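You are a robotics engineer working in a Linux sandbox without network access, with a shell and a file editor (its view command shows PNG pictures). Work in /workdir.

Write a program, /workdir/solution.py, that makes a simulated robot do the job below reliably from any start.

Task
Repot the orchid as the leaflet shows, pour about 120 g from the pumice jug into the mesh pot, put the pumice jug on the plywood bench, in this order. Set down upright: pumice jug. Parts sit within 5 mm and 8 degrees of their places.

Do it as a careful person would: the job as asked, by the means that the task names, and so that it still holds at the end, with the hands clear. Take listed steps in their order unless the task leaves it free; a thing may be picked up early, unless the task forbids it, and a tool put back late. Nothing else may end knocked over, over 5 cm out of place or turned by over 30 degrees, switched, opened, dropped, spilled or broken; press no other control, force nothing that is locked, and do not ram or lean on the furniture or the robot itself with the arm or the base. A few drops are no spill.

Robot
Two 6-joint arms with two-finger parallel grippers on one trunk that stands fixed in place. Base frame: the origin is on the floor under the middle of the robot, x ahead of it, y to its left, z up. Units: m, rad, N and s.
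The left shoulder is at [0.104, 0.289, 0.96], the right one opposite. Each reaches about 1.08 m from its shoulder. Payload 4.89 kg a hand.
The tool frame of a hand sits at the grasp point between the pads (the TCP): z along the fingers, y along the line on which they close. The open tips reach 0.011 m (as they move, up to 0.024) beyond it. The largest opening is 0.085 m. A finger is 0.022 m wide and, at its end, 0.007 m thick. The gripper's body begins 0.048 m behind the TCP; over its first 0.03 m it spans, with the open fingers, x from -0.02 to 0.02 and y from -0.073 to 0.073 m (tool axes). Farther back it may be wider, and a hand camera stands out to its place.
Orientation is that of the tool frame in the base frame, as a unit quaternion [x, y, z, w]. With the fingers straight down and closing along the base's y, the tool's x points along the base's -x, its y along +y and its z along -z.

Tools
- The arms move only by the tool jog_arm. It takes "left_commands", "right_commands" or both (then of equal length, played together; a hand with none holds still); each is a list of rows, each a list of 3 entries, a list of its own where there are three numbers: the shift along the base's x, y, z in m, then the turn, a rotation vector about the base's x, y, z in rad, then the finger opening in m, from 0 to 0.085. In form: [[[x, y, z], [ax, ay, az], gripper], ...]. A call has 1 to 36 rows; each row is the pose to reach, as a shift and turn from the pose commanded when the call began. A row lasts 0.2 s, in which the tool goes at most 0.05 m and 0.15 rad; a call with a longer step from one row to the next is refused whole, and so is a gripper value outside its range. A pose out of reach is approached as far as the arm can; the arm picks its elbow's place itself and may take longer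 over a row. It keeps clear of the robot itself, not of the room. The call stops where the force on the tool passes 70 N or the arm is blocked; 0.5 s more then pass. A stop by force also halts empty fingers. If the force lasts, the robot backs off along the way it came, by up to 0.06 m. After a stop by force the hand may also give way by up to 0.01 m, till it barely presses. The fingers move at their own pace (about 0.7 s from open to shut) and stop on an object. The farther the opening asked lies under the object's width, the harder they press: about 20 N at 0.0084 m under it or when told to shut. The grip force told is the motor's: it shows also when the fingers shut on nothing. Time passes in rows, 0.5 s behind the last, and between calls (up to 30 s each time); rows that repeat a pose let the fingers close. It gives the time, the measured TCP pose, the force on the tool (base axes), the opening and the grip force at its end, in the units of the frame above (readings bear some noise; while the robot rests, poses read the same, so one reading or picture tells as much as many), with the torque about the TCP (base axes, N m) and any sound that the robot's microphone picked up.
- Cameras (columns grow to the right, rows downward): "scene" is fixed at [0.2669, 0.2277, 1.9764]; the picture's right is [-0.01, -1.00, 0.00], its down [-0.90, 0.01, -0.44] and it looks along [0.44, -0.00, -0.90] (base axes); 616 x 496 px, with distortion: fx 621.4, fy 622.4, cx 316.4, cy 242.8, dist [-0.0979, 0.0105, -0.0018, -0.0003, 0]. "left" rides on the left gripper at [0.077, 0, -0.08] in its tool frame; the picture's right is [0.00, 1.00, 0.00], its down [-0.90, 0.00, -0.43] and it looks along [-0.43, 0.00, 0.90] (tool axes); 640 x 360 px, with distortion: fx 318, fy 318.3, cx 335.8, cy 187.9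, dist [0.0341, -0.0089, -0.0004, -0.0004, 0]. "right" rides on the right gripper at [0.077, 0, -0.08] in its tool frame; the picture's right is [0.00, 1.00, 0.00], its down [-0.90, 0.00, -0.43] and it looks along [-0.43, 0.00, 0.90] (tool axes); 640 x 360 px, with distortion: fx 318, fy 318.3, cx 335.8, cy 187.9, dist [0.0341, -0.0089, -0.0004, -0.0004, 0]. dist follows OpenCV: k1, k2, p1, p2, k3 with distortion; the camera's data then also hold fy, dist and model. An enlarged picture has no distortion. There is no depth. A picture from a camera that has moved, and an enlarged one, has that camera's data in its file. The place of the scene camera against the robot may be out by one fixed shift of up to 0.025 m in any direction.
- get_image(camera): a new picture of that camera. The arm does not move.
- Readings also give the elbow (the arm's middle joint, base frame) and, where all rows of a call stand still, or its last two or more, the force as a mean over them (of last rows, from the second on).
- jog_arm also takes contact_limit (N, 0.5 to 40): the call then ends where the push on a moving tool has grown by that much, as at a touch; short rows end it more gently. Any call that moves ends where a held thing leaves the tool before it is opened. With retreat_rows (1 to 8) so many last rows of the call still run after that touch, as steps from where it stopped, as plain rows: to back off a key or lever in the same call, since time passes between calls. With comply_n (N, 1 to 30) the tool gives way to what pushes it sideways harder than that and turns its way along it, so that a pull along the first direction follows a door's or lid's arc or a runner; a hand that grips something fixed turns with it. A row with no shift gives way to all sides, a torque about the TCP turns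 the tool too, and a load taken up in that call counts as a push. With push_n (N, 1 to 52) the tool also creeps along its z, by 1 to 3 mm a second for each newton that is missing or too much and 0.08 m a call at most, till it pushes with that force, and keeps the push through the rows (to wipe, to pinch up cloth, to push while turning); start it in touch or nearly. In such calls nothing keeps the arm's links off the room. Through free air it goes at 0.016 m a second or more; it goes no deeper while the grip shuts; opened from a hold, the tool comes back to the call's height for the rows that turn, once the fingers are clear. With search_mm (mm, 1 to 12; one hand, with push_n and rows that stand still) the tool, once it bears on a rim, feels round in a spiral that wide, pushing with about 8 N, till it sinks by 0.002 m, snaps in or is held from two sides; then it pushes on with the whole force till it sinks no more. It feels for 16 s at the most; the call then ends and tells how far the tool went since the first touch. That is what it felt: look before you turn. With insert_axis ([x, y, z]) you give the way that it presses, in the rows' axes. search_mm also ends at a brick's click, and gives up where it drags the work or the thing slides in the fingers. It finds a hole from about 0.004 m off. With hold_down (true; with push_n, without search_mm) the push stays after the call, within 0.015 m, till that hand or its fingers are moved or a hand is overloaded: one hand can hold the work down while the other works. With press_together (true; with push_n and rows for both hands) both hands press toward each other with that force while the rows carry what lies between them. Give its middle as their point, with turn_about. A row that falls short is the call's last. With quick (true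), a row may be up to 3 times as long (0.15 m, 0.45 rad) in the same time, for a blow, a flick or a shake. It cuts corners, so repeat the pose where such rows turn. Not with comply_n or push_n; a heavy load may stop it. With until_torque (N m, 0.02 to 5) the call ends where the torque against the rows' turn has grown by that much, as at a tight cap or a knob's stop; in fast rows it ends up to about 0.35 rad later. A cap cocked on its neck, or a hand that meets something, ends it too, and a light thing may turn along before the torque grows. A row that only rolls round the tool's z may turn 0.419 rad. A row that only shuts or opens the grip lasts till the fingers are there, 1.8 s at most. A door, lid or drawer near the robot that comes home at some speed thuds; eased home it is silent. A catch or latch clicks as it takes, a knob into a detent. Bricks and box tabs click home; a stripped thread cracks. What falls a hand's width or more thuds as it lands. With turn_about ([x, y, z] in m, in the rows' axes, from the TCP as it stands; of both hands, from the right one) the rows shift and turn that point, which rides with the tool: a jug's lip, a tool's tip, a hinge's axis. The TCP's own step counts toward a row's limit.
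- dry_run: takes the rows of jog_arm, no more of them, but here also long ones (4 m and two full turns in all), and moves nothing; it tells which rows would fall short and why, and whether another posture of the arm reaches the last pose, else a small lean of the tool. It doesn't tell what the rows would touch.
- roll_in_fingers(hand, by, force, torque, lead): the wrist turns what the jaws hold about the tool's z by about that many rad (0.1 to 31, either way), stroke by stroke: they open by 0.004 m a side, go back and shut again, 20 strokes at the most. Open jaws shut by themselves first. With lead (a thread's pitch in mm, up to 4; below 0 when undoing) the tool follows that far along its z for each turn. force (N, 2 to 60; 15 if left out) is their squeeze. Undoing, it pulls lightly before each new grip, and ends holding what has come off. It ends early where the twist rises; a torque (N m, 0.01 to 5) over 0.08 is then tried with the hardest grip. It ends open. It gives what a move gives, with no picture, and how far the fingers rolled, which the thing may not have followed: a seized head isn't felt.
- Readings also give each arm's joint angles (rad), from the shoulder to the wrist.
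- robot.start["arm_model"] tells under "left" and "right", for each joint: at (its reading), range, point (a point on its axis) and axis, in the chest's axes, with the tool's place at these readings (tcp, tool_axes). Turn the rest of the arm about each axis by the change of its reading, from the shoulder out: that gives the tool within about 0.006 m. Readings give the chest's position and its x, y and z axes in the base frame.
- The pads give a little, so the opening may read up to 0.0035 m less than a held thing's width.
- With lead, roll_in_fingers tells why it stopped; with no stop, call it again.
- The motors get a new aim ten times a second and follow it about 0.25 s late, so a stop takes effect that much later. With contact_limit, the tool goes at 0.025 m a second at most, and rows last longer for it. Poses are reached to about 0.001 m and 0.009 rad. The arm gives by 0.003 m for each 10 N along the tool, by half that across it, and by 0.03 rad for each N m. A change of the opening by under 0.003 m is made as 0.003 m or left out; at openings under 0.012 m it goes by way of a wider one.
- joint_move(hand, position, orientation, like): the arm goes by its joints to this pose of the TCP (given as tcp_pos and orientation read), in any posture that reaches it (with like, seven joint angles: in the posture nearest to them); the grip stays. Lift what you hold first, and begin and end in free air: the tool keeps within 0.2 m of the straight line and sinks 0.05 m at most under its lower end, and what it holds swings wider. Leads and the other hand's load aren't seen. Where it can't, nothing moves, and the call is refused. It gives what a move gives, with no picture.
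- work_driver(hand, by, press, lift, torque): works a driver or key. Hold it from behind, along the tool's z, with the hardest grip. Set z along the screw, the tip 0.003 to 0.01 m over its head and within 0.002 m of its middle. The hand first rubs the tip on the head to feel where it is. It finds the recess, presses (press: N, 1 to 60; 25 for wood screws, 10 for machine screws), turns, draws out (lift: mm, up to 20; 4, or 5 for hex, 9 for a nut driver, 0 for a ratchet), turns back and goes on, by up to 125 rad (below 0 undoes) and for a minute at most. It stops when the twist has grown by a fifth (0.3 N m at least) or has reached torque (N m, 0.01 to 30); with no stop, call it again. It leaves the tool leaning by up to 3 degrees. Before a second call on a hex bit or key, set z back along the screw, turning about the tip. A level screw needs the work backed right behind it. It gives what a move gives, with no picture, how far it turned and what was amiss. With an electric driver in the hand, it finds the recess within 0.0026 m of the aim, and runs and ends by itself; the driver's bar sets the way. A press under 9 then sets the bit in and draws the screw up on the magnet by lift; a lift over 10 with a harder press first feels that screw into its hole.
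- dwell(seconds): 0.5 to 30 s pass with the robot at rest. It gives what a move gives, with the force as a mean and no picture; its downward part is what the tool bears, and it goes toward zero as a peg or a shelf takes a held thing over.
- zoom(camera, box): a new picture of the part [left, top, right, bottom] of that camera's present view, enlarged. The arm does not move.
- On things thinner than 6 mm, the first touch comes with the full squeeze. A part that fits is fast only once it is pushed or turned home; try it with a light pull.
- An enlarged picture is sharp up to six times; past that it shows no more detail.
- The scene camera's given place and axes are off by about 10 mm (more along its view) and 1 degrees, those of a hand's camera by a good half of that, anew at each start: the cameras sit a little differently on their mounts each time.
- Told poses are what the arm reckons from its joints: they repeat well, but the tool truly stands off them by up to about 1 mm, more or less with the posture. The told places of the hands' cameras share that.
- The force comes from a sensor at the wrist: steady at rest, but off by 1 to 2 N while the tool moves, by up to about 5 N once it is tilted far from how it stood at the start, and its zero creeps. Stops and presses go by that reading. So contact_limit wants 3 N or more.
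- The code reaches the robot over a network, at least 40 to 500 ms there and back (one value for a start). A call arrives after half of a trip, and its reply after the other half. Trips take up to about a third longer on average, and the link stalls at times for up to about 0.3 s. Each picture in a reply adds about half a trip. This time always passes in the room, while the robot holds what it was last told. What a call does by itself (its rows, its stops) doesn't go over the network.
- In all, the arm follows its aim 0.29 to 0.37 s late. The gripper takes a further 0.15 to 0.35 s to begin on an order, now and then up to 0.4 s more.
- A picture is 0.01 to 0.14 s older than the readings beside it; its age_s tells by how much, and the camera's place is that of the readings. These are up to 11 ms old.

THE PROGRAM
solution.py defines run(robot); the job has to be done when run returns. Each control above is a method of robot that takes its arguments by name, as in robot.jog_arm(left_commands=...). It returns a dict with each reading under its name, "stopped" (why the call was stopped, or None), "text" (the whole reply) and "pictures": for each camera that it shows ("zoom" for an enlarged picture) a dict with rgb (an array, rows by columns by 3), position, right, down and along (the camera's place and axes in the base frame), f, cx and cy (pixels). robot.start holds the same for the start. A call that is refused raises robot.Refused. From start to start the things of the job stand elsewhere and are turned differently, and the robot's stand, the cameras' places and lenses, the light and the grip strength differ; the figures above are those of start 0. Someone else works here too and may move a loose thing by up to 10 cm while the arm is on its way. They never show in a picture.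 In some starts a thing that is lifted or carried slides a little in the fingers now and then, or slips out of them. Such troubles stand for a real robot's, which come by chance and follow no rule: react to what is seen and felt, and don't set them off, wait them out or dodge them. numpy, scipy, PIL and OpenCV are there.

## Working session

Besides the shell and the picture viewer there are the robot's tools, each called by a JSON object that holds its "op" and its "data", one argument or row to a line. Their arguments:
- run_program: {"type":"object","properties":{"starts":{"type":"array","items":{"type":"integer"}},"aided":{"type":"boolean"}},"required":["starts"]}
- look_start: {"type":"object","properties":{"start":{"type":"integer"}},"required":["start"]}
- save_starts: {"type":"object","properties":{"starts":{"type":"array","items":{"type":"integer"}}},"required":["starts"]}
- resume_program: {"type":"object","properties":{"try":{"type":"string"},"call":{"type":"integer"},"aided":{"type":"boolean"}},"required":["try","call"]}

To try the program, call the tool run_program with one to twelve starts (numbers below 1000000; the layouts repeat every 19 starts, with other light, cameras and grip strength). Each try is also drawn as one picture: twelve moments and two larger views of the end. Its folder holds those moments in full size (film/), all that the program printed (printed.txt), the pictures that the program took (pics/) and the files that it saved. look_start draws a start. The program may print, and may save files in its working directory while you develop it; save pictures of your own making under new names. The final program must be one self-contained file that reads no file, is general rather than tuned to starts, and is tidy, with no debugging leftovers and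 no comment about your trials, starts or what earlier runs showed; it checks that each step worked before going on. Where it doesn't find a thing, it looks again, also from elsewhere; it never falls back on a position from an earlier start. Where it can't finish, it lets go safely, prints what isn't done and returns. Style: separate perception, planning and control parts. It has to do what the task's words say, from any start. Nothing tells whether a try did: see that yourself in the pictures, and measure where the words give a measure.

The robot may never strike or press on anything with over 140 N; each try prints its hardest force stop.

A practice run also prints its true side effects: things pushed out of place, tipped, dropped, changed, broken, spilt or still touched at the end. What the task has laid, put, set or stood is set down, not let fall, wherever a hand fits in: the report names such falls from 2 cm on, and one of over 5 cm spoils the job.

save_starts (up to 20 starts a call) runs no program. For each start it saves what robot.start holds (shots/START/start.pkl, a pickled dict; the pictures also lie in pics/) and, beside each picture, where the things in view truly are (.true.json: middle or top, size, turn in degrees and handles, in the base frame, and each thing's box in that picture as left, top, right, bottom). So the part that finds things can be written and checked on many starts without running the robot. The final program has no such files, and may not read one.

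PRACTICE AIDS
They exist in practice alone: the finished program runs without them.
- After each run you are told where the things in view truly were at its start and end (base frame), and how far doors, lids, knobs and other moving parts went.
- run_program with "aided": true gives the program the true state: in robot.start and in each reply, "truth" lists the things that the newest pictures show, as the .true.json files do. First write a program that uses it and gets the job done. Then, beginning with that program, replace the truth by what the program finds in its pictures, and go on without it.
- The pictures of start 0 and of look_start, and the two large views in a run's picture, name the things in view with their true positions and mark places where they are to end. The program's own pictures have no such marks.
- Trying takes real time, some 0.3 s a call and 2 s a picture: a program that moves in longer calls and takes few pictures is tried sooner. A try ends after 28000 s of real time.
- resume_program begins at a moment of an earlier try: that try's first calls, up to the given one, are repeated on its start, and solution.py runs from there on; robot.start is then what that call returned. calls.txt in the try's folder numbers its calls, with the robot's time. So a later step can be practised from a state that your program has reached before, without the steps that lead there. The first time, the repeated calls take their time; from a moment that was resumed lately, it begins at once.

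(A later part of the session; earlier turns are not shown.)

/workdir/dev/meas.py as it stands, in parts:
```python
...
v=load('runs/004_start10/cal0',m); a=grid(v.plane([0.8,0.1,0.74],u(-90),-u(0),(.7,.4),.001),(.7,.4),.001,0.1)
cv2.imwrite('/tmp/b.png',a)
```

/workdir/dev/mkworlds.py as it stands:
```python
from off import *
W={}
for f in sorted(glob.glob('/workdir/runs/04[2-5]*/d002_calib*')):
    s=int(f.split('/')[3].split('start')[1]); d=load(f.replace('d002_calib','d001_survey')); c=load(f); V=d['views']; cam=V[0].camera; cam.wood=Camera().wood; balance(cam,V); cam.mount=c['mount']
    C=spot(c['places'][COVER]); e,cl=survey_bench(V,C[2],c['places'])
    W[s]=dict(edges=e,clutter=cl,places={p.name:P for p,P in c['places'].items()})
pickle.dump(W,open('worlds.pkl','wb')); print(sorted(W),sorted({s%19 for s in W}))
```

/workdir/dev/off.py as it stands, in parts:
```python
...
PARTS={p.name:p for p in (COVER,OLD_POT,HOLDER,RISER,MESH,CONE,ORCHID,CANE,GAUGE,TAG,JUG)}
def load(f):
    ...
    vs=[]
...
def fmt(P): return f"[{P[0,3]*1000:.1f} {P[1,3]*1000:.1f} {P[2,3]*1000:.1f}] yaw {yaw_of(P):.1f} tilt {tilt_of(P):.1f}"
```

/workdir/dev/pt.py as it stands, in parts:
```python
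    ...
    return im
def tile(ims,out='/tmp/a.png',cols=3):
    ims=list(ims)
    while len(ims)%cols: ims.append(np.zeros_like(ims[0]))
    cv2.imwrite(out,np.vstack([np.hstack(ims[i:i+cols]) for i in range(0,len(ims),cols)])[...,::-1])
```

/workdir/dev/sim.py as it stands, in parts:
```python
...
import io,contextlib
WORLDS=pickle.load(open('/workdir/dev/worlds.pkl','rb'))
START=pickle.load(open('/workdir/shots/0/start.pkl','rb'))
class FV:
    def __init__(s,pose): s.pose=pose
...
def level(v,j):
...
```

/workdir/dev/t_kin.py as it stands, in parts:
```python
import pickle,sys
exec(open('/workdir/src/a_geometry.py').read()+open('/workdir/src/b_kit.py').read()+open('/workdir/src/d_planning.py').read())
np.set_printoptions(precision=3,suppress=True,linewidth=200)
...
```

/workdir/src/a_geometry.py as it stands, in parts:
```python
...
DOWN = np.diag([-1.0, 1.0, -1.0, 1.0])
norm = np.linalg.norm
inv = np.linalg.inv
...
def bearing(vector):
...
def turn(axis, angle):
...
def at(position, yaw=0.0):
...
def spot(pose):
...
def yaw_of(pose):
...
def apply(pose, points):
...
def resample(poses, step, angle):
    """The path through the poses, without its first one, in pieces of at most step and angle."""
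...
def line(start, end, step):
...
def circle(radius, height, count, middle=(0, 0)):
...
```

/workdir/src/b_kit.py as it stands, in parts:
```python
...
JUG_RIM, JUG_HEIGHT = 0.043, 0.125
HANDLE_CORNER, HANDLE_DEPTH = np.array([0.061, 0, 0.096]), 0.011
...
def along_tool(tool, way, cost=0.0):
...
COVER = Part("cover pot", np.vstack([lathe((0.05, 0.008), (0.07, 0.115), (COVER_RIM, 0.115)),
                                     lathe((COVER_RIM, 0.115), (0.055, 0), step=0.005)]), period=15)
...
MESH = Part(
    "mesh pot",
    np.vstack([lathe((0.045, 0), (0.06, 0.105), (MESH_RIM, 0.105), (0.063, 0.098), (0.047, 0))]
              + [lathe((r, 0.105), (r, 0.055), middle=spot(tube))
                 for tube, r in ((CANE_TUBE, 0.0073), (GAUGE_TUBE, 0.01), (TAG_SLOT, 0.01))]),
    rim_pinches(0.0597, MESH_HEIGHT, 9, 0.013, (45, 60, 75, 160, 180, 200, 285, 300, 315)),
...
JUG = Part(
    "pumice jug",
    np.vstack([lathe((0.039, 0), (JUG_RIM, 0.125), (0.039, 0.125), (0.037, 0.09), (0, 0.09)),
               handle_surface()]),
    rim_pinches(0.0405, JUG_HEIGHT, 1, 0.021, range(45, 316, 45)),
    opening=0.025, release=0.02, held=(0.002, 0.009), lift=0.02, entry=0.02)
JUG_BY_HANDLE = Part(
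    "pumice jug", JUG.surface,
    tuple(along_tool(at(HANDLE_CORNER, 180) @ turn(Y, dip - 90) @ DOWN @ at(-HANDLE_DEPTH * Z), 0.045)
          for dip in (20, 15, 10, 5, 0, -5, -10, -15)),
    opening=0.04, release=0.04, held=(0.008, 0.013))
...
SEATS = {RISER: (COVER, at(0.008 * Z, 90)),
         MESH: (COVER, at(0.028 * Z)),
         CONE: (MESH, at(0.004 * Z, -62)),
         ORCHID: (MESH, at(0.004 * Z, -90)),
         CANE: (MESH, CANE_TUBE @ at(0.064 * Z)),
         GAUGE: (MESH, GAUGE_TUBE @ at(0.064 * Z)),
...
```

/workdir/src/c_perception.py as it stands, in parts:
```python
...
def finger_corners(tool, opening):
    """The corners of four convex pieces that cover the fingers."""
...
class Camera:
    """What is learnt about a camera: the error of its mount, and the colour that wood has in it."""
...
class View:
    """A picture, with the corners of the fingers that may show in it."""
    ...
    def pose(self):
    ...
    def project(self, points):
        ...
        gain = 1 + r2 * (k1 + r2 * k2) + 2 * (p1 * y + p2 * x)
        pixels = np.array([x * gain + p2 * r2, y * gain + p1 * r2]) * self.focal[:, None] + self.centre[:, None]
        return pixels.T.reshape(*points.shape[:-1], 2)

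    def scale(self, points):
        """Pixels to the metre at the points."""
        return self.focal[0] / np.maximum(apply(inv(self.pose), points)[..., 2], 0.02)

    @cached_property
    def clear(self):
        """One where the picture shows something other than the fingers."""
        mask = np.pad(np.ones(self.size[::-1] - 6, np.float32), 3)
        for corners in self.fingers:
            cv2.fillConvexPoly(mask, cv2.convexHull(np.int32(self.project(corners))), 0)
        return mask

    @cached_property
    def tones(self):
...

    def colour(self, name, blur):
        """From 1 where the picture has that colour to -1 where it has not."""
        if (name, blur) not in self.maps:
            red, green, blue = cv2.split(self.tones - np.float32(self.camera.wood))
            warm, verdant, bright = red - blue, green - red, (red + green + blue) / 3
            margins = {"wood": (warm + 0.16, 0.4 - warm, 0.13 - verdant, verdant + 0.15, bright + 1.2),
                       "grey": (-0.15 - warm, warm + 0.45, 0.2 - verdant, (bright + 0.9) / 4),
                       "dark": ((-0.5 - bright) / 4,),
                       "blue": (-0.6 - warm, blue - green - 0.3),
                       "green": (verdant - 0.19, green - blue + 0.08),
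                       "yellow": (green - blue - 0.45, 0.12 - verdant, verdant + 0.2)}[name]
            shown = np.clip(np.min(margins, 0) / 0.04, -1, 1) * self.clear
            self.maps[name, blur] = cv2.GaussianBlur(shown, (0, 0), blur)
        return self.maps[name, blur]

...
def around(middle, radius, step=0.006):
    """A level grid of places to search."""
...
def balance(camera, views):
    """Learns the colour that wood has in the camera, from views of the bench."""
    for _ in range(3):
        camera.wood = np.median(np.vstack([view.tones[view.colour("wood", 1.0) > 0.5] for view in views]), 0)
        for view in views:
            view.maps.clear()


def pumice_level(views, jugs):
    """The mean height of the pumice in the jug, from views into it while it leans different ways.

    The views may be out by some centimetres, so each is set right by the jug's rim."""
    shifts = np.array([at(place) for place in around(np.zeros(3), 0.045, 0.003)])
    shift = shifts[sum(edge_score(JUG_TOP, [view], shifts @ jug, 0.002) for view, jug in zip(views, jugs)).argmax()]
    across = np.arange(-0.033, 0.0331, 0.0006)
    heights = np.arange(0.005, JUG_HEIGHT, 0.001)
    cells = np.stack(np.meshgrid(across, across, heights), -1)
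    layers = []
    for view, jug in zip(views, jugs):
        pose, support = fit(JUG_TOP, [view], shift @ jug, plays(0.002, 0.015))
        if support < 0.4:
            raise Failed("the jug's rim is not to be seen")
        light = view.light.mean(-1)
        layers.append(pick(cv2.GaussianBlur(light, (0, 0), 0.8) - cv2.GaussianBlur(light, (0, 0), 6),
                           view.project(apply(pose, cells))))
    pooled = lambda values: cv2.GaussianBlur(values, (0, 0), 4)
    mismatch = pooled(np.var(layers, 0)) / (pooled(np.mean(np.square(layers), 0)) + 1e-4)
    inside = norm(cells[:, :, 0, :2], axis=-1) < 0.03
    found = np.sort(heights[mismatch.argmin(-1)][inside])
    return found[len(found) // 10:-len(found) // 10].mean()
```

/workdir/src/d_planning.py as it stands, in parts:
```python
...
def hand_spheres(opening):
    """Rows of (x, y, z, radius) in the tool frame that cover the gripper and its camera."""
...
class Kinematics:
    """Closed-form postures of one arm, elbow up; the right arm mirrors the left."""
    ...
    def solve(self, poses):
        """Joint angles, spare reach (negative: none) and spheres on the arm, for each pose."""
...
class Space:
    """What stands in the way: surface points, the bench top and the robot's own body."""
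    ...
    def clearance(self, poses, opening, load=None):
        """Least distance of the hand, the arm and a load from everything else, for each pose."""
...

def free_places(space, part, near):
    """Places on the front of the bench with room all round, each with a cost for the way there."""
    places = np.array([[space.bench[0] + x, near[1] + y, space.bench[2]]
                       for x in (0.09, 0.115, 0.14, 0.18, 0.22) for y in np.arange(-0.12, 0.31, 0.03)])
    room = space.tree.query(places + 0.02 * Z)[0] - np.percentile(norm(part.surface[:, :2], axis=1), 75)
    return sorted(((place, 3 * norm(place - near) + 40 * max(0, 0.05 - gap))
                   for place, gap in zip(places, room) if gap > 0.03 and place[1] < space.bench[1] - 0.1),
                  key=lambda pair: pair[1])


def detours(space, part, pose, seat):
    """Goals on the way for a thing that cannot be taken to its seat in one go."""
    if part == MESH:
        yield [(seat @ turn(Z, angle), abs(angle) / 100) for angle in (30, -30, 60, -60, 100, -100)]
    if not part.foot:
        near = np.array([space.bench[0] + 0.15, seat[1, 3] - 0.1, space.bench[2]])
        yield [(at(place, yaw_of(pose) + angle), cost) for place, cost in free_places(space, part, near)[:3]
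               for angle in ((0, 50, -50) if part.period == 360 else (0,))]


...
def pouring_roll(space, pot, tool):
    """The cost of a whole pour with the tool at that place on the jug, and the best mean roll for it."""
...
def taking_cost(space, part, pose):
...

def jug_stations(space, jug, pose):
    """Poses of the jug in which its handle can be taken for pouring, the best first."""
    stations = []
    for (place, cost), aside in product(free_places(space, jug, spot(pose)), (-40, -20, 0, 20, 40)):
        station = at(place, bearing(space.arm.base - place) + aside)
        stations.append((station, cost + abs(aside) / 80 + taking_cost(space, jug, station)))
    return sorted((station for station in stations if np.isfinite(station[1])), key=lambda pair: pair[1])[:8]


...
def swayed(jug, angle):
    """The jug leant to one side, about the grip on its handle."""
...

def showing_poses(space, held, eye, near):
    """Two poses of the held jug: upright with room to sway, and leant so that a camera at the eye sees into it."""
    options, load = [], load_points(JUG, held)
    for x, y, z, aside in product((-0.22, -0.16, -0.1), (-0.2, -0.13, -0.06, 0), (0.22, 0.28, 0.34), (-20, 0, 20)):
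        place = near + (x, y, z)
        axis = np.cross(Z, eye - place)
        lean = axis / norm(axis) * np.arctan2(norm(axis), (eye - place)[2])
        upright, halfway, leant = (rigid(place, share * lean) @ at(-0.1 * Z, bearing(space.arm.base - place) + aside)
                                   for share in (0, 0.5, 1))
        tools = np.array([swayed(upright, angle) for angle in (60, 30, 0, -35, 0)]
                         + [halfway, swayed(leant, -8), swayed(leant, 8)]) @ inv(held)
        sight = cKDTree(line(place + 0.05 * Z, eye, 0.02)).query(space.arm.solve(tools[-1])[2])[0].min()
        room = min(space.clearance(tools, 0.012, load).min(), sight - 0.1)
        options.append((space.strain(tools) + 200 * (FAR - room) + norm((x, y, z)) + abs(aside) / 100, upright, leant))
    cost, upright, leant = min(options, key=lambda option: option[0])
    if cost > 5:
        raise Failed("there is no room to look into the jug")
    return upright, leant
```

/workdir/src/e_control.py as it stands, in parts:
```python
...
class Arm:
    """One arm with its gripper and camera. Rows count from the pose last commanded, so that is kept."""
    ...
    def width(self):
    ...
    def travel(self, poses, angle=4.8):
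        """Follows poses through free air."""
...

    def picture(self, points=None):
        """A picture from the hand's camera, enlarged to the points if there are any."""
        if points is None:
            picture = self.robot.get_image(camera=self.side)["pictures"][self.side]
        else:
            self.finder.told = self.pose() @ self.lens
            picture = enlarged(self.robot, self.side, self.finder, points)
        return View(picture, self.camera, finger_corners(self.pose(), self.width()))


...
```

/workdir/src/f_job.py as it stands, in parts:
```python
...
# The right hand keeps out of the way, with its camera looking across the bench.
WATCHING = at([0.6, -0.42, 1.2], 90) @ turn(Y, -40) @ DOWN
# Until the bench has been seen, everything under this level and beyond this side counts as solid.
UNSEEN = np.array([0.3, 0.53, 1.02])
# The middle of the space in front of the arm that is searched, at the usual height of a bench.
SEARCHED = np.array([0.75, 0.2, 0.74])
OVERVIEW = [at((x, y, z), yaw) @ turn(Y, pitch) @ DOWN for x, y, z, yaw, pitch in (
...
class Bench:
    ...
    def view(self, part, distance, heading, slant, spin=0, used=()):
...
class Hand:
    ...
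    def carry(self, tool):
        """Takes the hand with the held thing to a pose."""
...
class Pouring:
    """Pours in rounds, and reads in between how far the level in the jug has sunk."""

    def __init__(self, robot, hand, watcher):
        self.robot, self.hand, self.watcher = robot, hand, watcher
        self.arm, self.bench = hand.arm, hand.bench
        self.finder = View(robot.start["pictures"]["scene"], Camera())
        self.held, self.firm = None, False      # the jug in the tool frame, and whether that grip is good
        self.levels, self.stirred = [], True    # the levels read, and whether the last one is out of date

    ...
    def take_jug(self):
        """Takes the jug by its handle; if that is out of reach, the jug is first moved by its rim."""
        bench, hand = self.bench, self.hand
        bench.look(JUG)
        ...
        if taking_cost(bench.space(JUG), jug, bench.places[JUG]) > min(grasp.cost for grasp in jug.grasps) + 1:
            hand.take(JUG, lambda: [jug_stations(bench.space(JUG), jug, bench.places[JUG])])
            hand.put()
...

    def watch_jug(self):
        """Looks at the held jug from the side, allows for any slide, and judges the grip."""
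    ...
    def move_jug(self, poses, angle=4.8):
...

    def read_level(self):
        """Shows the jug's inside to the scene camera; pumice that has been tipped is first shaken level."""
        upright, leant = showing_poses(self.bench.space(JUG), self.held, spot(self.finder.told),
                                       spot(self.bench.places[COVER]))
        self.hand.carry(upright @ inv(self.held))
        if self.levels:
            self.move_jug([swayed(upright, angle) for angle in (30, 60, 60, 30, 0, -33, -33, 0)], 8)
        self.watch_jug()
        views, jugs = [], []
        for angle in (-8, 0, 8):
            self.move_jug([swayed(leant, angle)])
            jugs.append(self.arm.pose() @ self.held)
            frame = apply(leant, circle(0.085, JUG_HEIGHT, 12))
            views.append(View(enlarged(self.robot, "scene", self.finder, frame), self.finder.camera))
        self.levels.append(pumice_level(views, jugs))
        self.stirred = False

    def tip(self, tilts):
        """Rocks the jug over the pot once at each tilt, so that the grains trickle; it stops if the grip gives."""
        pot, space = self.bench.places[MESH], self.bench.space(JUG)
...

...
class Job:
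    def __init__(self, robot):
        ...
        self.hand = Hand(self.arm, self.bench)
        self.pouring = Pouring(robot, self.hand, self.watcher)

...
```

```bash
cd /workdir/dev; cat > t2.py <<'E'
from off import *
st=pickle.load(open('/workdir/shots/0/start.pkl','rb')); K=Kinematics(st,'left'); KR=Kinematics(st,'right')
class R: start=st
A=Arm(R,'right'); lens=A.lens; print(spot(WATCHING@lens),(WATCHING@lens)[:3,2])
space=Space(K,np.array([0.3,0.53,0.74]),[np.zeros((1,3))])
helds=[inv(at(HANDLE_CORNER, 180) @ turn(Y, dip - 90) @ DOWN @ at(-HANDLE_DEPTH * Z)) for dip in range(-30,36,5)]
for x,y,z,yaw in ((0.72,-0.1,1.04,160),(0.72,-0.12,1.04,155),(0.75,-0.1,1.04,160),(0.7,-0.12,1.04,155),(0.7,-0.12,1.04,160),(0.7,-0.12,1.04,150)):
    up=at((x,y,z),yaw); T=np.array([[swayed(up,a)@inv(h) for a in (60,30,0,-35)] for h in helds])
    print(x,y,z,yaw,K.solve(T)[1].min(1)*1000,space.clearance(T,0.012).min(1)*1000)
    A.finder.told=WATCHING@lens; px=A.finder.project(apply(up,JUG.surface)); print('   px',px.min(0),px.max(0),'fingers',[A.finder.project(c).min(0).round() for c in finger_corners(WATCHING,0.085)[:1]])
    for d in (0.26,0.3):
      for ry in (0,30,60,90,180):
        eye=at(spot(up)+(JUG_HEIGHT+d)*Z,ry)@turn(Z,-90)@DOWN; tool=eye@inv(lens); path=np.array([WATCHING]+resample([WATCHING,tool],0.04,4.8))
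        j,sp,balls=KR.solve(path); hs=hand_spheres(0.085); pts=np.concatenate([balls,apply(path,hs[:,:3])],1).reshape(-1,3)
        L=T[3:11,2]; mine=np.vstack([K.solve(L)[2].reshape(-1,3),apply(L,hs[:,:3]).reshape(-1,3),apply(up,JUG.surface)])
        if (x,y,yaw)==(0.72,-0.12,155): print('      ',d,ry,fmt(tool),'spare %.3f'%sp.min(),'jump %.2f'%abs(np.diff(j,axis=0)).max(),'dist %.3f'%cKDTree(mine).query(pts)[0].min(),len(path))
E
python3 t2.py
```

```text
[ 0.6 -0.5  1.2] [-0.   0.9 -0.4]
0.72 -0.1 1.04 160 [ 45.7  61.1  78.2  97.1 117.7 140.  163.8 165.3 151.7 139.1 127.6 117.4 108.6 101.3] [29.7 30.  30.  30.  30.  30.  30.  30.  30.  30.  29.5 25.1 22.4 21.3]
   px [205.4 192.1] [304.7 297. ] fingers [array([443., 245.])]
0.72 -0.12 1.04 155 [ 48.9  63.9  80.7  99.2 119.5 141.3 164.7 175.  172.5 159.2 146.9 135.6 125.6 109.3] [30.  30.  30.  30.  30.  30.  30.  30.  30.  30.  30.  30.  30.  28.2]
   px [199.1 185.9] [302.  295.4] fingers [array([443., 245.])]
       0.26 0 [755.3 -121.1 1319.6] yaw 180.0 tilt 154.4 spare -0.163 jump 0.39 dist 0.119 24
       0.26 30 [751.1 -103.3 1319.6] yaw -150.0 tilt 154.4 spare -0.170 jump 0.30 dist 0.118 20
       0.26 60 [738.6 -90.0 1319.6] yaw -120.0 tilt 154.4 spare -0.147 jump 0.35 dist 0.115 16
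       0.26 90 [721.1 -84.7 1319.6] yaw -90.0 tilt 154.4 spare -0.095 jump 0.36 dist 0.110 15
       0.26 180 [684.7 -118.9 1319.6] yaw -0.0 tilt 154.4 spare 0.027 jump 0.05 dist 0.121 24
       0.3 0 [755.3 -121.1 1359.6] yaw 180.0 tilt 154.4 spare -0.188 jump 0.41 dist 0.143 24
       0.3 30 [751.1 -103.3 1359.6] yaw -150.0 tilt 154.4 spare -0.196 jump 0.31 dist 0.142 20
       0.3 60 [738.6 -90.0 1359.6] yaw -120.0 tilt 154.4 spare -0.173 jump 0.35 dist 0.138 16
       0.3 90 [721.1 -84.7 1359.6] yaw -90.0 tilt 154.4 spare -0.122 jump 0.42 dist 0.133 15
       0.3 180 [684.7 -118.9 1359.6] yaw -0.0 tilt 154.4 spare 0.027 jump 0.05 dist 0.143 24
0.75 -0.1 1.04 160 [ 55.2  70.1  86.8 105.1 125.2 146.9 170.2 171.5 158.  145.3 133.6 123.1 114.  106.3] [30.  30.  30.  30.  30.  30.  30.  30.  30.  30.  30.  28.3 25.1 23.4]
   px [180.8 192.1] [284.4 297.1] fingers [array([443., 245.])]
0.7 -0.12 1.04 155 [ 42.8  58.2  75.3  94.1 114.7 136.9 160.6 170.9 168.1 154.9 142.7 131.6 121.7 111.7] [30.  30.  30.  30.  30.  30.  30.  30.  30.  30.  30.  30.  29.  26.5]
   px [216.1 185.9] [315.9 295.4] fingers [array([443., 245.])]
0.7 -0.12 1.04 160 [ 45.5  61.1  78.3  97.4 118.1 140.5 164.5 155.  141.7 129.4 118.3 108.6 100.5  94. ] [26.4 30.  30.  30.  30.  30.  30.  30.  30.  29.3 24.  20.4 18.5 18.4]
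   px [216.1 185.9] [317.5 295.4] fingers [array([443., 245.])]
0.7 -0.12 1.04 150 [ 40.2  55.6  72.6  91.4 111.9 134.  157.8 169.  181.4 168.2 146.7 126.  106.3  87.9] [30. 30. 30. 30. 30. 30. 30. 30. 30. 30. 30. 30. 30. 30.]
   px [216.2 185.9] [313.9 295.4] fingers [array([443., 245.])]
```

```bash
cd /workdir; python3 - <<'E'
p='src/e_control.py'; s=open(p).read()
s=s[:s.index("    def picture(self, points=None):")]+'''    def picture(self, points=None):
        """A picture from the hand's camera, enlarged to the points if there are any."""
        if points is None:
            picture = self.robot.get_image(camera=self.side)["pictures"][self.side]
        else:
            self.finder.told = self.pose() @ self.lens
            picture = self.robot.zoom(camera=self.side, box=self.finder.box(points))["pictures"]["zoom"]
        return View(picture, self.camera, finger_corners(self.pose(), self.width()))
'''
open(p,'w').write(s)
p='src/c_perception.py'; s=open(p).read()
s=s.replace('''    @cached_property
    def clear(self):''','''    def box(self, points):
        """The part of the picture that takes in the points."""
        pixels = self.project(points)
        half = self.size * np.clip(((np.ptp(pixels, axis=0) + 36) / self.size).max(), 1 / 5, 1) / 2
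        middle = np.clip((pixels.min(0) + pixels.max(0)) / 2, half, self.size - half)
        return np.r_[middle - half, middle + half].astype(int).tolist()

    @cached_property
    def clear(self):''')
s=s.replace("around(np.zeros(3), 0.045, 0.003)","around(np.zeros(3), 0.024, 0.002)")
open(p,'w').write(s)
p='src/d_planning.py'; s=open(p).read()
s=s[:s.index("def showing_poses(")].rstrip()+"\n"
old=s[s.index("def free_places("):s.index("def detours(")]
s=s.replace(old,'''def free_places(space, part, cover):
    """Places with room all round on the bench in front of the cover pot, each with a cost for tightness."""
    places = np.array([[space.bench[0] + x, cover[1, 3] + y, space.bench[2]]
                       for x in (0.09, 0.115, 0.14, 0.18, 0.22) for y in np.arange(-0.32, 0.05, 0.03)])
    room = space.tree.query(places + 0.02 * Z)[0] - np.percentile(norm(part.surface[:, :2], axis=1), 75)
    return [(place, 40 * max(0, 0.05 - gap)) for place, gap in zip(places, room) if gap > 0.03]


''')
s=s.replace('''        yield [(at(place, yaw_of(pose) + angle), cost) for place, cost in free_places(space, part, near)[:3]
''','''        places = sorted(free_places(space, part, seat), key=lambda pair: pair[1] + 3 * norm(pair[0] - near))
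        yield [(at(place, yaw_of(pose) + angle), cost) for place, cost in places[:3]
''')
s=s.replace("def jug_stations(space, jug, pose):","def jug_stations(space, jug, cover):").replace("product(free_places(space, jug, spot(pose)), (-40","product(free_places(space, jug, cover), (-40")
open(p,'w').write(s)
p='src/f_job.py'; s=open(p).read()
s=s.replace('''WATCHING = at([0.6, -0.42, 1.2], 90) @ turn(Y, -40) @ DOWN
''','''WATCHING = at([0.6, -0.42, 1.2], 90) @ turn(Y, -40) @ DOWN
# The jug is held up here, well over the bench, for that camera to look down into it.
SHOWING = at([0.7, -0.12, 1.04], 155)
OVER_THE_JUG = at(spot(SHOWING) + 0.39 * Z, 60) @ DOWN
''')
s=s.replace('''    def __init__(self, robot, hand, watcher):
        self.robot, self.hand, self.watcher = robot, hand, watcher
        self.arm, self.bench = hand.arm, hand.bench
        self.finder = View(robot.start["pictures"]["scene"], Camera())
''','''    def __init__(self, hand, watcher):
        self.hand, self.watcher, self.arm, self.bench = hand, watcher, hand.arm, hand.bench
''').replace("Pouring(robot, self.hand","Pouring(self.hand")
s=s.replace("jug_stations(bench.space(JUG), jug, bench.places[JUG])","jug_stations(bench.space(JUG), jug, bench.places[COVER])")
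old=s[s.index("    def read_level(self):"):s.index("    def tip(self")]
s=s.replace(old,'''    def read_level(self):
        """Looks into the jug with the other hand's camera; pumice that has been tipped is first shaken level."""
        self.hand.carry(SHOWING @ inv(self.held))
        if self.levels:
            self.move_jug([swayed(SHOWING, angle) for angle in (30, 60, 60, 30, 0, -33, -33, 0)], 8)
        self.watch_jug()
        views, jugs = [], []
        try:
            self.watcher.travel([OVER_THE_JUG @ inv(self.watcher.lens)])
            for angle in (-8, 8, 0):
                self.move_jug([swayed(SHOWING, angle)])
                jugs.append(self.arm.pose() @ self.held)
                views.append(self.watcher.picture(apply(SHOWING, circle(0.06, JUG_HEIGHT, 12))))
        finally:
            self.watcher.travel([WATCHING])
        self.levels.append(pumice_level(views, jugs))
        self.stirred = False

''')
open(p,'w').write(s)
E
cd dev; sed -i '/^mod.enlarged/d' sim.py; time python3 sim.py pour "[0]" | cut -c1-220; cat x_pour.py
```

```text
101 0 C 0.88 0.16 jug -10,-20/-121 ok @-19,-32 -10@-19,-32   4s 
110 0 C 0.83 0.26 jug -14,-30/-148 ok @-15,-32 +0@-15,-32   5s 
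114 0 C 0.88 0.26 jug -11,-32/111 ok @-16,-32 -5@-16,-32   4s 
115 0 C 0.78 0.26 jug -16,-26/-84 ok @-15,-32 +5@-15,-32   5s 
103 0 C 0.68 0.21 jug -0,-14/-1 ok @-8,-23 +15@-8,-23   18s 
116 0 C 0.78 0.16 jug -13,-27/-179 ok +5@-13,-27   2s 
119 0 C 0.78 0.16 jug -6,-31/6 ok @-17,-32 +0@-17,-32   5s 
118 0 C 0.73 0.26 jug -14,-33/174 ok @-12,-29 +10@-12,-29  gap 17 6s 
121 0 C 0.68 0.16 jug -22,-28/35 ok @-17,-29 +10@-17,-29   6s 
123 0 C 0.68 0.16 jug -15,-32/-97 ok @-17,-29 +10@-17,-29  gap 13 7s 
152 0 C 0.88 0.26 jug -11,-32/112 ok @-15,-32 -5@-15,-32   4s 
136 0 C 0.73 0.16 jug -17,-32/20 ok @-17,-32 +10@-17,-32   5s 
154 0 C 0.78 0.16 jug -13,-26/-179 ok +5@-13,-26   2s 
153 0 C 0.78 0.26 jug -16,-26/-83 ok @-15,-32 +5@-15,-32   5s 
155 0 C 0.73 0.16 jug -17,-32/19 ok @-17,-32 +10@-17,-32   5s 
156 0 C 0.73 0.26 jug -14,-33/176 ok @-12,-29 +10@-12,-29  gap 17 6s 
158 0 C 0.88 0.16 jug -10,-21/-125 ok @-18,-32 -15@-18,-32   4s 
159 0 C 0.68 0.16 jug -22,-28/34 ok @-17,-29 +10@-17,-29   7s 
161 0 C 0.68 0.16 jug -15,-33/50 ok @-17,-29 +10@-17,-29   6s 
163 0 C 0.78 0.16 jug -14,-31/178 ok +5@-14,-31   2s 
164 0 C 0.88 0.16 jug -16,-29/-83 ok @-18,-32 -15@-18,-32   4s 
165 0 C 0.78 0.16 jug -18,-31/-14 ok @-15,-29 +0@-15,-29   5s 
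166 0 C 0.83 0.21 jug -14,-31/89 ok @-18,-32 +0@-18,-32   4s 
160 0 C 0.68 0.21 jug -0,-14/-2 ok @-8,-23 +15@-8,-23   28s 
167 0 C 0.83 0.26 jug -14,-30/-148 ok @-15,-32 +0@-15,-32   5s 
168 0 C 0.73 0.16 jug -15,-30/-129 ok @-17,-29 +10@-17,-29   5s 
170 0 C 0.88 0.16 jug -10,-24/76 FAIL    2s {'While pouring the pumice: there is no way to move the pumice jug.': 4}
169 0 C 0.73 0.16 jug -18,-32/32 ok @-17,-32 +10@-17,-32   5s 

def _setup(robot):
    _T.update({t['name']:t for t in robot.start.get('truth') or []})
    robot=_Spy(robot); job=Job(robot); b=job.bench; arm=job.arm
    job.watcher.follow([WATCHING]); b.reach([OVERVIEW[3]]); robot.get_image(camera='scene'); robot.get_image(camera='left')
    b.places={p:_true(p) for p in _NAMES if _true(p) is not None}
    g=spot(b.places[GAUGE]); C=np.array([round(g[0]+0.145,2),round(g[1]-0.14-0.001,2)+0.001,0.74])
    b.places[COVER]=at(C); b.places[HOLDER]=at(C+[-0.145,0.14,0])
    b.edges=np.array([C[0]-0.265,C[1]+0.374,0.74]); b.clutter=np.vstack([block(C+[-0.2,-0.7,0],C+[0.1,-0.385,0.125],0.01),apply(b.places[MESH],MESH.surface)])
    m=spot(b.places[MESH]); cand=[np.array([x,C[1]+y,0.74]) for x in (0.62,0.66,0.7,0.74) for y in (-0.25,-0.2,-0.15,-0.1,0) if x>C[0]-0.2]
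    b.places[MESH]=at(max(cand,key=lambda c:min(norm(c-m),norm(c-C),0.2)+0.1*c[1])+0.08*Z); log('pot',spot(b.places[MESH])*1000)
    def look(part):
        robot.get_image(camera='scene'); robot.get_image(camera='left'); b.places[part]=_true(part)
    b.look=look; b.still_there=lambda p:True
    sp=b.space; b.space=lambda *w:sp(MESH,*w)
    job.hand.check_grip=lambda:None
    return robot,job,b,arm


def run(robot):
    robot,job,b,arm=_setup(robot); p=job.pouring
    p.align_watcher()
    for k in range(3):
        try: p.pour(); break
        except Failed as f: job.hand.free()
    Ls=[_S['level']]
    for k in range(2):
        p.read_level(); Ls.append(_S['level'])
    p.put_jug_down()
    print('levels',round(p.levels[0]*1000,1),np.array(Ls)*1000)
real	1m22.671s
user	2m42.215s
sys	0m0.206s
```

```bash
cd /workdir/dev; cat > t2.py <<'E'
from off import *
WORLDS=pickle.load(open('/workdir/dev/worlds.pkl','rb')); st=pickle.load(open('/workdir/shots/0/start.pkl','rb')); K=Kinematics(st,'left')
for w in map(int,sys.argv[1:]):
    W=WORLDS[w]; P={PARTS[n]:x for n,x in W['places'].items()}
    for p,(h,x) in SEATS.items(): P[p]=P[h]@x
    space=Space(K,W['edges'],[W['clutter']]+[apply(x,p.surface) for p,x in P.items() if p!=JUG]); C=spot(P[COVER])
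    print(w,C*100,'front',W['edges'][0])
    for dip in range(25,-31,-5):
        g=along_tool(at(HANDLE_CORNER, 180) @ turn(Y, dip - 90) @ DOWN @ at(-HANDLE_DEPTH * Z), 0.045)
        c,roll=pouring_roll(space,P[MESH],g.tool); jug=replace(JUG_BY_HANDLE,grasps=[g]); L=[]
        for (place,cost),aside in product(free_places(space,jug,P[COVER]),(-40,-20,0,20,40)):
            L.append((taking_cost(space,jug,at(place,bearing(K.base-place)+aside)),*((place-C)[:2]*100).round(),aside))
        L.sort(); print('  dip %3d pour %5.1f roll %d | stations %3d'%(dip,c,roll,sum(np.isfinite(l[0]) for l in L)),*['%.1f@%d,%d/%d'%l for l in L[:3]])
E
python3 t2.py 170 152 119 123 103
```

```text
170 [88.  16.1 73.9] front 0.6120000000000003
  dip  25 pour   inf roll 150 | stations  21 0.0@-18,-5/-20 0.0@-18,-5/0 0.0@-18,-5/20
  dip  20 pour   inf roll 150 | stations  19 0.0@-18,-5/-20 0.0@-18,-5/0 0.0@-18,-5/20
  dip  15 pour   inf roll 150 | stations  17 0.0@-18,-5/-20 0.0@-18,-5/0 0.0@-18,-5/20
  dip  10 pour   inf roll 150 | stations  16 0.0@-18,-5/-20 0.0@-18,-5/20 0.0@-18,-5/40
  dip   5 pour   inf roll 150 | stations  13 0.0@-15,-5/40 0.0@-15,-2/40 0.1@-15,-5/20
  dip   0 pour   inf roll 150 | stations   4 0.9@-15,-5/20 1.3@-15,-5/40 1.9@-15,-2/40
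  dip  -5 pour   1.5 roll 170 | stations   0 inf@-18,-5/-40 inf@-18,-5/-20 inf@-18,-5/0
  dip -10 pour   0.4 roll 180 | stations   0 inf@-18,-5/-40 inf@-18,-5/-20 inf@-18,-5/0
  dip -15 pour   0.0 roll 180 | stations   0 inf@-18,-5/-40 inf@-18,-5/-20 inf@-18,-5/0
  dip -20 pour   0.0 roll 180 | stations   0 inf@-18,-5/-40 inf@-18,-5/-20 inf@-18,-5/0
  dip -25 pour   0.0 roll 180 | stations   0 inf@-18,-5/-40 inf@-18,-5/-20 inf@-18,-5/0
  dip -30 pour   0.0 roll 180 | stations   0 inf@-18,-5/-40 inf@-18,-5/-20 inf@-18,-5/0
152 [87.9 26.2 73.9] front 0.6120000000000003
  dip  25 pour   inf roll 150 | stations 232 0.0@-18,-32/-20 0.0@-18,-32/0 0.0@-18,-32/20
  dip  20 pour   inf roll 150 | stations 206 0.0@-18,-32/-20 0.0@-18,-32/0 0.0@-18,-32/20
  dip  15 pour   inf roll 150 | stations 189 0.0@-18,-32/-20 0.0@-18,-32/0 0.0@-18,-32/20
  dip  10 pour   inf roll 150 | stations 176 0.0@-18,-32/0 0.0@-18,-32/20 0.0@-18,-32/40
  dip   5 pour   4.0 roll 160 | stations 142 0.0@-18,-32/0 0.0@-18,-32/20 0.0@-18,-32/40
  dip   0 pour   0.3 roll 180 | stations  48 0.0@-18,-32/20 0.0@-15,-32/20 0.0@-15,-29/20
  dip  -5 pour   0.0 roll 180 | stations  13 0.0@-15,-32/20 0.2@-15,-29/20 0.2@-18,-32/20
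  dip -10 pour   0.0 roll 180 | stations   3 1.1@-18,-32/20 2.8@-15,-29/20 3.0@-15,-32/20
  dip -15 pour   0.0 roll 180 | stations   0 inf@-18,-32/-40 inf@-18,-32/-20 inf@-18,-32/0
  dip -20 pour   0.0 roll 180 | stations   0 inf@-18,-32/-40 inf@-18,-32/-20 inf@-18,-32/0
  dip -25 pour   0.0 roll 180 | stations   0 inf@-18,-32/-40 inf@-18,-32/-20 inf@-18,-32/0
  dip -30 pour   0.0 roll 180 | stations   0 inf@-18,-32/-40 inf@-18,-32/-20 inf@-18,-32/0
119 [78.  16.2 73.8] front 0.5160000000000002
  dip  25 pour   inf roll 150 | stations 216 0.0@-17,-32/-20 0.0@-17,-32/0 0.0@-17,-32/20
  dip  20 pour   inf roll 150 | stations 190 0.0@-17,-32/-20 0.0@-17,-32/0 0.0@-17,-32/20
  dip  15 pour   inf roll 150 | stations 170 0.0@-17,-32/-20 0.0@-17,-32/0 0.0@-17,-32/20
  dip  10 pour   1.9 roll 170 | stations 122 0.0@-17,-32/0 0.0@-17,-32/20 0.0@-17,-29/0
  dip   5 pour   0.6 roll 170 | stations  70 0.0@-17,-32/20 0.0@-17,-29/20 0.0@-17,-26/20
  dip   0 pour   0.1 roll 180 | stations  27 0.0@-17,-32/20 0.0@-15,-29/20 0.0@-15,-32/20
  dip  -5 pour   0.0 roll 180 | stations  10 0.3@-17,-32/20 0.8@-17,-29/20 2.2@-15,-26/20
  dip -10 pour   0.0 roll 180 | stations   0 inf@-17,-32/-40 inf@-17,-32/-20 inf@-17,-32/0
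  dip -15 pour   0.0 roll 180 | stations   0 inf@-17,-32/-40 inf@-17,-32/-20 inf@-17,-32/0
  dip -20 pour   0.0 roll 180 | stations   0 inf@-17,-32/-40 inf@-17,-32/-20 inf@-17,-32/0
  dip -25 pour   0.0 roll 180 | stations   0 inf@-17,-32/-40 inf@-17,-32/-20 inf@-17,-32/0
  dip -30 pour   0.0 roll 180 | stations   0 inf@-17,-32/-40 inf@-17,-32/-20 inf@-17,-32/0
123 [68.  16.2 74. ] front 0.4200000000000001
  dip  25 pour   inf roll 150 | stations 127 0.0@-17,-29/-20 0.0@-17,-29/0 0.0@-17,-26/-20
  dip  20 pour   3.5 roll 200 | stations  94 0.0@-17,-29/-20 0.0@-17,-29/0 0.0@-17,-26/-20
  dip  15 pour   1.8 roll 200 | stations  82 0.0@-17,-29/-20 0.0@-17,-29/0 0.0@-17,-26/-20
  dip  10 pour   0.8 roll 190 | stations  24 0.5@-17,-29/0 0.6@-8,-17/20 0.8@-12,-17/-20
  dip   5 pour   0.5 roll 190 | stations   0 inf@-17,-29/-40 inf@-17,-29/-20 inf@-17,-29/0
  dip   0 pour   0.1 roll 180 | stations   0 inf@-17,-29/-40 inf@-17,-29/-20 inf@-17,-29/0
  dip  -5 pour   0.0 roll 180 | stations   0 inf@-17,-29/-40 inf@-17,-29/-20 inf@-17,-29/0
  dip -10 pour   0.0 roll 180 | stations   0 inf@-17,-29/-40 inf@-17,-29/-20 inf@-17,-29/0
  dip -15 pour   0.0 roll 180 | stations   0 inf@-17,-29/-40 inf@-17,-29/-20 inf@-17,-29/0
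  dip -20 pour   0.0 roll 180 | stations   0 inf@-17,-29/-40 inf@-17,-29/-20 inf@-17,-29/0
  dip -25 pour   0.0 roll 180 | stations   0 inf@-17,-29/-40 inf@-17,-29/-20 inf@-17,-29/0
  dip -30 pour   0.0 roll 180 | stations   0 inf@-17,-29/-40 inf@-17,-29/-20 inf@-17,-29/0
103 [68.  21.3 74. ] front 0.4200000000000001
  dip  25 pour   inf roll 150 | stations 125 0.0@-17,-32/-20 0.0@-17,-32/0 0.0@-17,-29/-20
  dip  20 pour   3.0 roll 160 | stations  85 0.0@-17,-32/-20 0.0@-17,-32/0 0.0@-17,-29/-20
  dip  15 pour   1.8 roll 200 | stations  73 0.0@-17,-32/-20 0.0@-15,-32/-20 0.0@-15,-32/0
  dip  10 pour   0.8 roll 190 | stations  23 0.6@-8,-23/20 0.8@-8,-20/20 0.9@-17,-26/-20
  dip   5 pour   0.5 roll 190 | stations   0 inf@-17,-32/-40 inf@-17,-32/-20 inf@-17,-32/0
  dip   0 pour   0.1 roll 180 | stations   0 inf@-17,-32/-40 inf@-17,-32/-20 inf@-17,-32/0
  dip  -5 pour   0.0 roll 180 | stations   0 inf@-17,-32/-40 inf@-17,-32/-20 inf@-17,-32/0
  dip -10 pour   0.0 roll 180 | stations   0 inf@-17,-32/-40 inf@-17,-32/-20 inf@-17,-32/0
  dip -15 pour   0.0 roll 180 | stations   0 inf@-17,-32/-40 inf@-17,-32/-20 inf@-17,-32/0
  dip -20 pour   0.0 roll 180 | stations   0 inf@-17,-32/-40 inf@-17,-32/-20 inf@-17,-32/0
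  dip -25 pour   0.0 roll 180 | stations   0 inf@-17,-32/-40 inf@-17,-32/-20 inf@-17,-32/0
  dip -30 pour   0.0 roll 180 | stations   0 inf@-17,-32/-40 inf@-17,-32/-20 inf@-17,-32/0
```

```bash
cd /workdir/dev; cat > t1.py <<'E'
from off import *
WORLDS=pickle.load(open('/workdir/dev/worlds.pkl','rb')); ims=[]
for w in [w for w in sorted(WORLDS) if w>150]:
    W=WORLDS[w]; P={PARTS[n]:x for n,x in W['places'].items()}; C=spot(P[COVER]); e=W['edges']; cl=W['clutter']
    im=np.full((200,300,3),255,np.uint8); im[:,-1]=0
    px=lambda p:(int((C[1]+0.4-p[1])*330),int((C[0]+0.28-p[0])*330))
    for p in sorted(cl,key=lambda p:p[2]):
        h=min(1,(p[2]-C[2])/0.25); x,y=px(p); cv2.rectangle(im,(x-2,y-2),(x+1,y+1),(int(255*(1-h)),0,int(255*h)),-1)
    for part,T in P.items():
        for p in apply(T,part.surface[::25]): cv2.circle(im,px(p),1,(0,160,0),-1)
    for k in range(5): cv2.circle(im,px(C+(-0.13,-0.415-0.052*k,0)),6,(0,0,0),1)
    cv2.line(im,px((e[0],0.7)),px((e[0],-0.6)),(0,0,0)); cv2.putText(im,str(w),(5,195),0,0.5,(0,0,0)); ims.append(im)
ims+=[ims[0]*0]*3
cv2.imwrite('/tmp/a.png',np.vstack([np.hstack(ims[i:i+5]) for i in (0,5,10,15)]))
d=load('045_start170/d001*'); cv2.imwrite('/tmp/b.png',np.vstack([np.hstack([v.rgb[...,::-1] for v in d['views'][i:i+2]]) for i in (2,4)]))
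E
python3 t1.py
```

```text
(no output)
```

View /tmp/a.png

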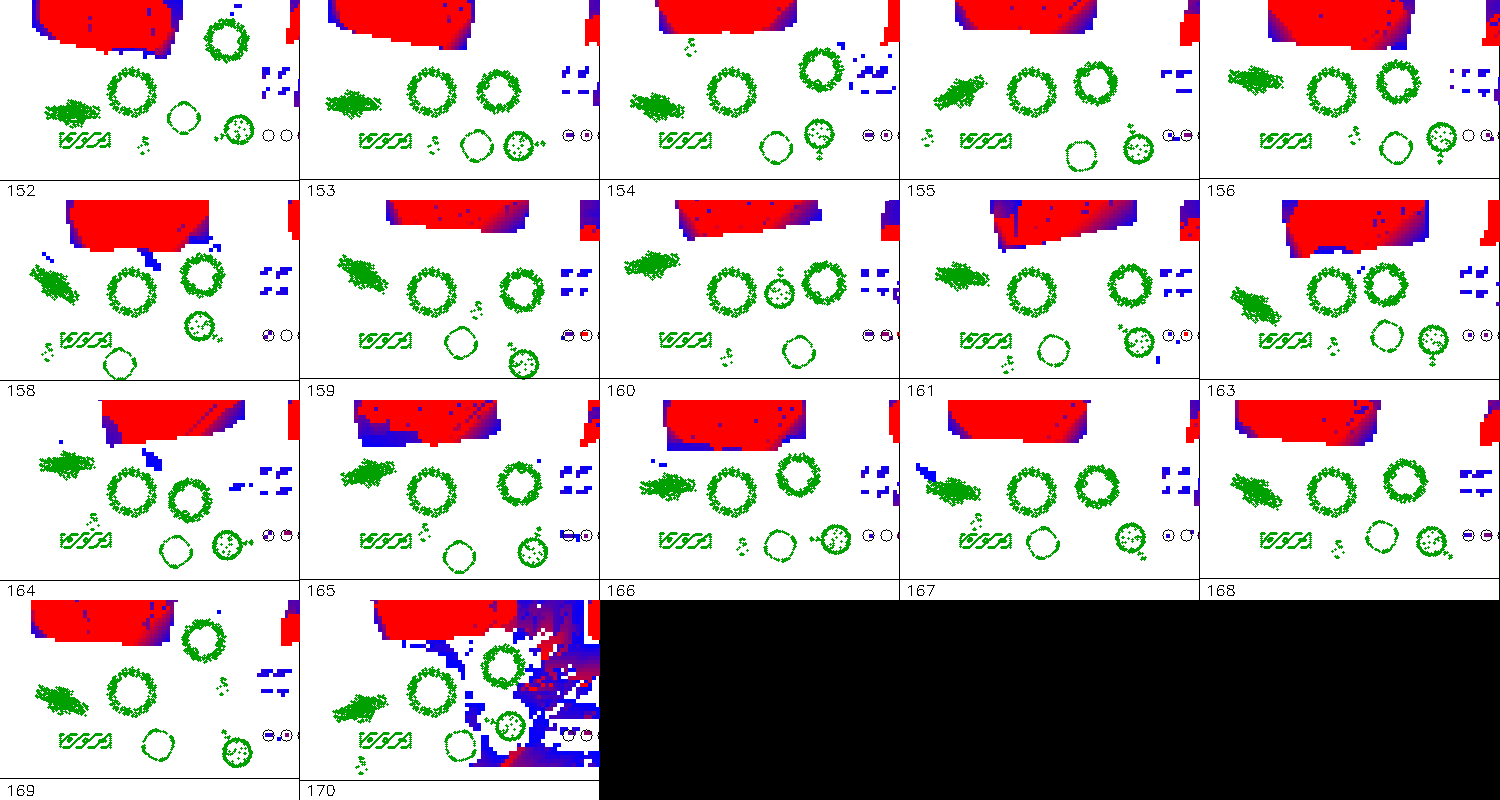

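View /tmp/b.png

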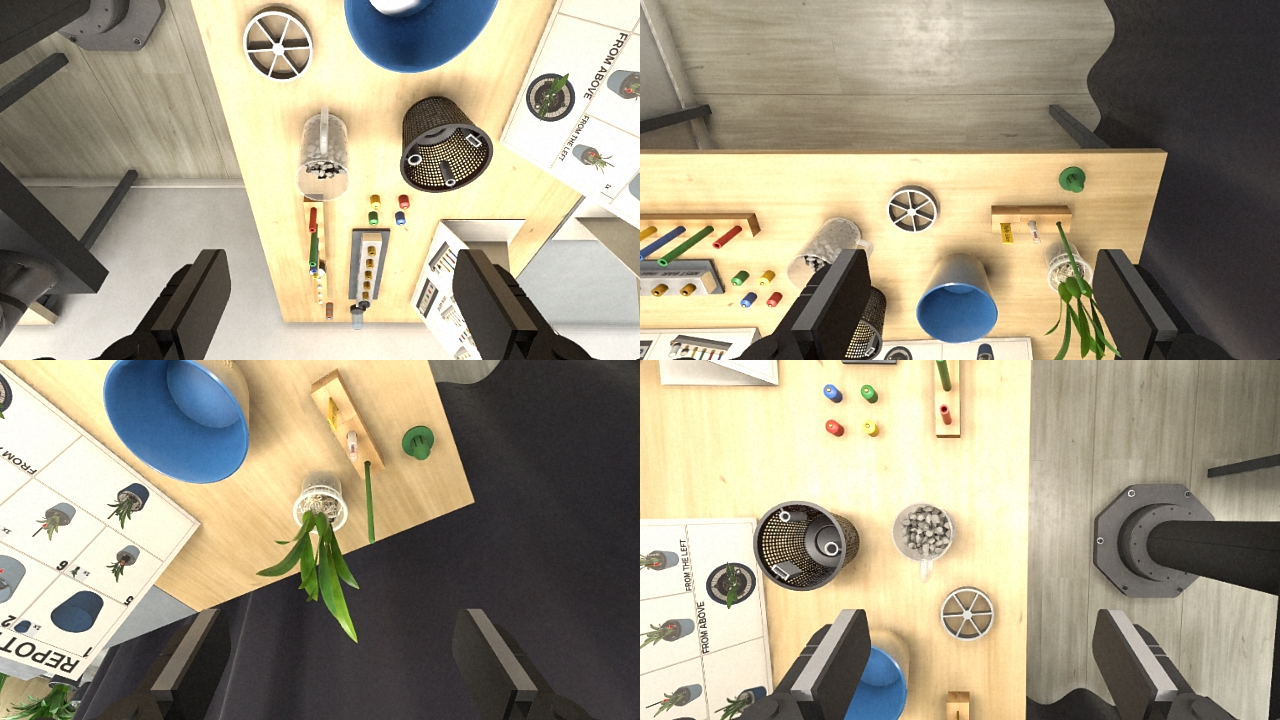

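```bash
cd /workdir/dev; cat > t2.py <<'E'
from off import *
for f in ('045_start170','044_start154','043_start116'):
    d=load(f+'/d001*'); V=d['views']; cam=V[0].camera; cam.wood=Camera().wood; balance(cam,V); print(f,np.exp(cam.wood))
    c=load(f+'/d002*'); C=spot(c['places'][COVER]); cam.mount=c['mount']
    for v in V:
        out=[]
        for p in ((-0.2,-0.33),(-0.2,-0.2),(0,-0.32),(-0.22,0.1),(-0.05,0.32)):
            x,y=v.project(C+(*p,0)).astype(int)
            out.append(str(v.rgb[y,x]) if 0<=x<640 and 0<=y<360 and v.clear[y,x] else '      -      ')
        print('  ',*out,'sat %.2f'%(v.rgb[...,0]>=252).mean())
E
python3 t2.py
```

```text
045_start170 [258.1 213.7 149.1]
         -       [254 255 196] [254 253 206] [253 246 188] [229 195 141] sat 0.22
         -             -             -       [254 231 174] [220 186 136] sat 0.09
   [252 253 205] [255 255 199] [252 251 209]       -             -       sat 0.33
   [253 253 196] [254 248 193]       -       [255 226 164]       -       sat 0.18
         -             -             -       [252 227 163] [214 182 125] sat 0.18
   [255 254 219] [254 253 202] [254 255 234] [243 201 141]       -       sat 0.37
044_start154 [255.4 217.1 165.5]
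   [255 248 202] [255 239 194] [255 236 187] [253 224 183]       -       sat 0.18
         -             -             -             -       [189 164 131] sat 0.00
   [213 195 177] [253 233 189] [253 227 182]       -             -       sat 0.25
   [253 243 201] [254 242 202] [255 233 188] [245 214 169] [195 165 126] sat 0.18
         -             -             -             -       [242 233 219] sat 0.09
   [255 245 211] [255 236 200] [255 243 211] [210 177 133]       -       sat 0.19
043_start116 [229.5 203.3 146.5]
   [251 238 182] [248 230 174] [247 226 168] [239 217 163]       -       sat 0.02
         -             -             -             -       [180 158 117] sat 0.00
   [180 165 136] [221 206 159] [219 202 151]       -             -       sat 0.00
   [230 219 171] [227 216 169] [226 210 157] [214 190 139] [166 142  99] sat 0.00
         -             -             -             -       [200 190 161] sat 0.00
   [251 249 205] [252 240 191] [254 246 200] [217 185 129]       -       sat 0.12
```

```bash
cd /workdir; python3 - <<'E'
p='src/c_perception.py'; s=open(p).read()
old=s[s.index("    @cached_property\n    def tones"):s.index("    def colour(self")]
s=s.replace(old,'''    @cached_property
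    def tones(self):
        """The picture with the colour given back that its bright parts have lost."""
        smooth = cv2.GaussianBlur(self.light, (0, 0), 0.7)
        grey = smooth.mean(-1, keepdims=True)
        return np.float32(grey + (smooth - grey) / np.interp(np.exp(grey), (150, 210, 245), (1, 0.8, 0.48)))

    @cached_property
    def glaring(self):
        """Where the picture has the cream colour of wood that is too bright for the camera."""
        return cv2.inRange(np.exp(cv2.GaussianBlur(self.light, (0, 0), 0.7)), (255, 233, 165), (270, 270, 232)) > 0

''')
s=s.replace("cv2.split(self.tones - np.float32(self.camera.wood))","cv2.split((self.tones - np.float32(self.camera.wood)) * ~self.glaring[..., None])")
s=s.replace('''        camera.wood = np.median(np.vstack([view.tones[view.colour("wood", 1.0) > 0.5] for view in views]), 0)
''','''        samples = [view.tones[(view.colour("wood", 1.0) > 0.5) & ~view.glaring] for view in views]
        camera.wood = np.median(np.vstack(samples), 0)
''')
open(p,'w').write(s)
E
cd dev; python3 mkworlds.py; python3 t1.py
```

```text
[101, 103, 110, 114, 115, 116, 118, 119, 121, 123, 136, 152, 153, 154, 155, 156, 158, 159, 160, 161, 163, 164, 165, 166, 167, 168, 169, 170] [0, 1, 2, 3, 4, 5, 6, 7, 8, 9, 11, 12, 13, 14, 15, 16, 17, 18]
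```

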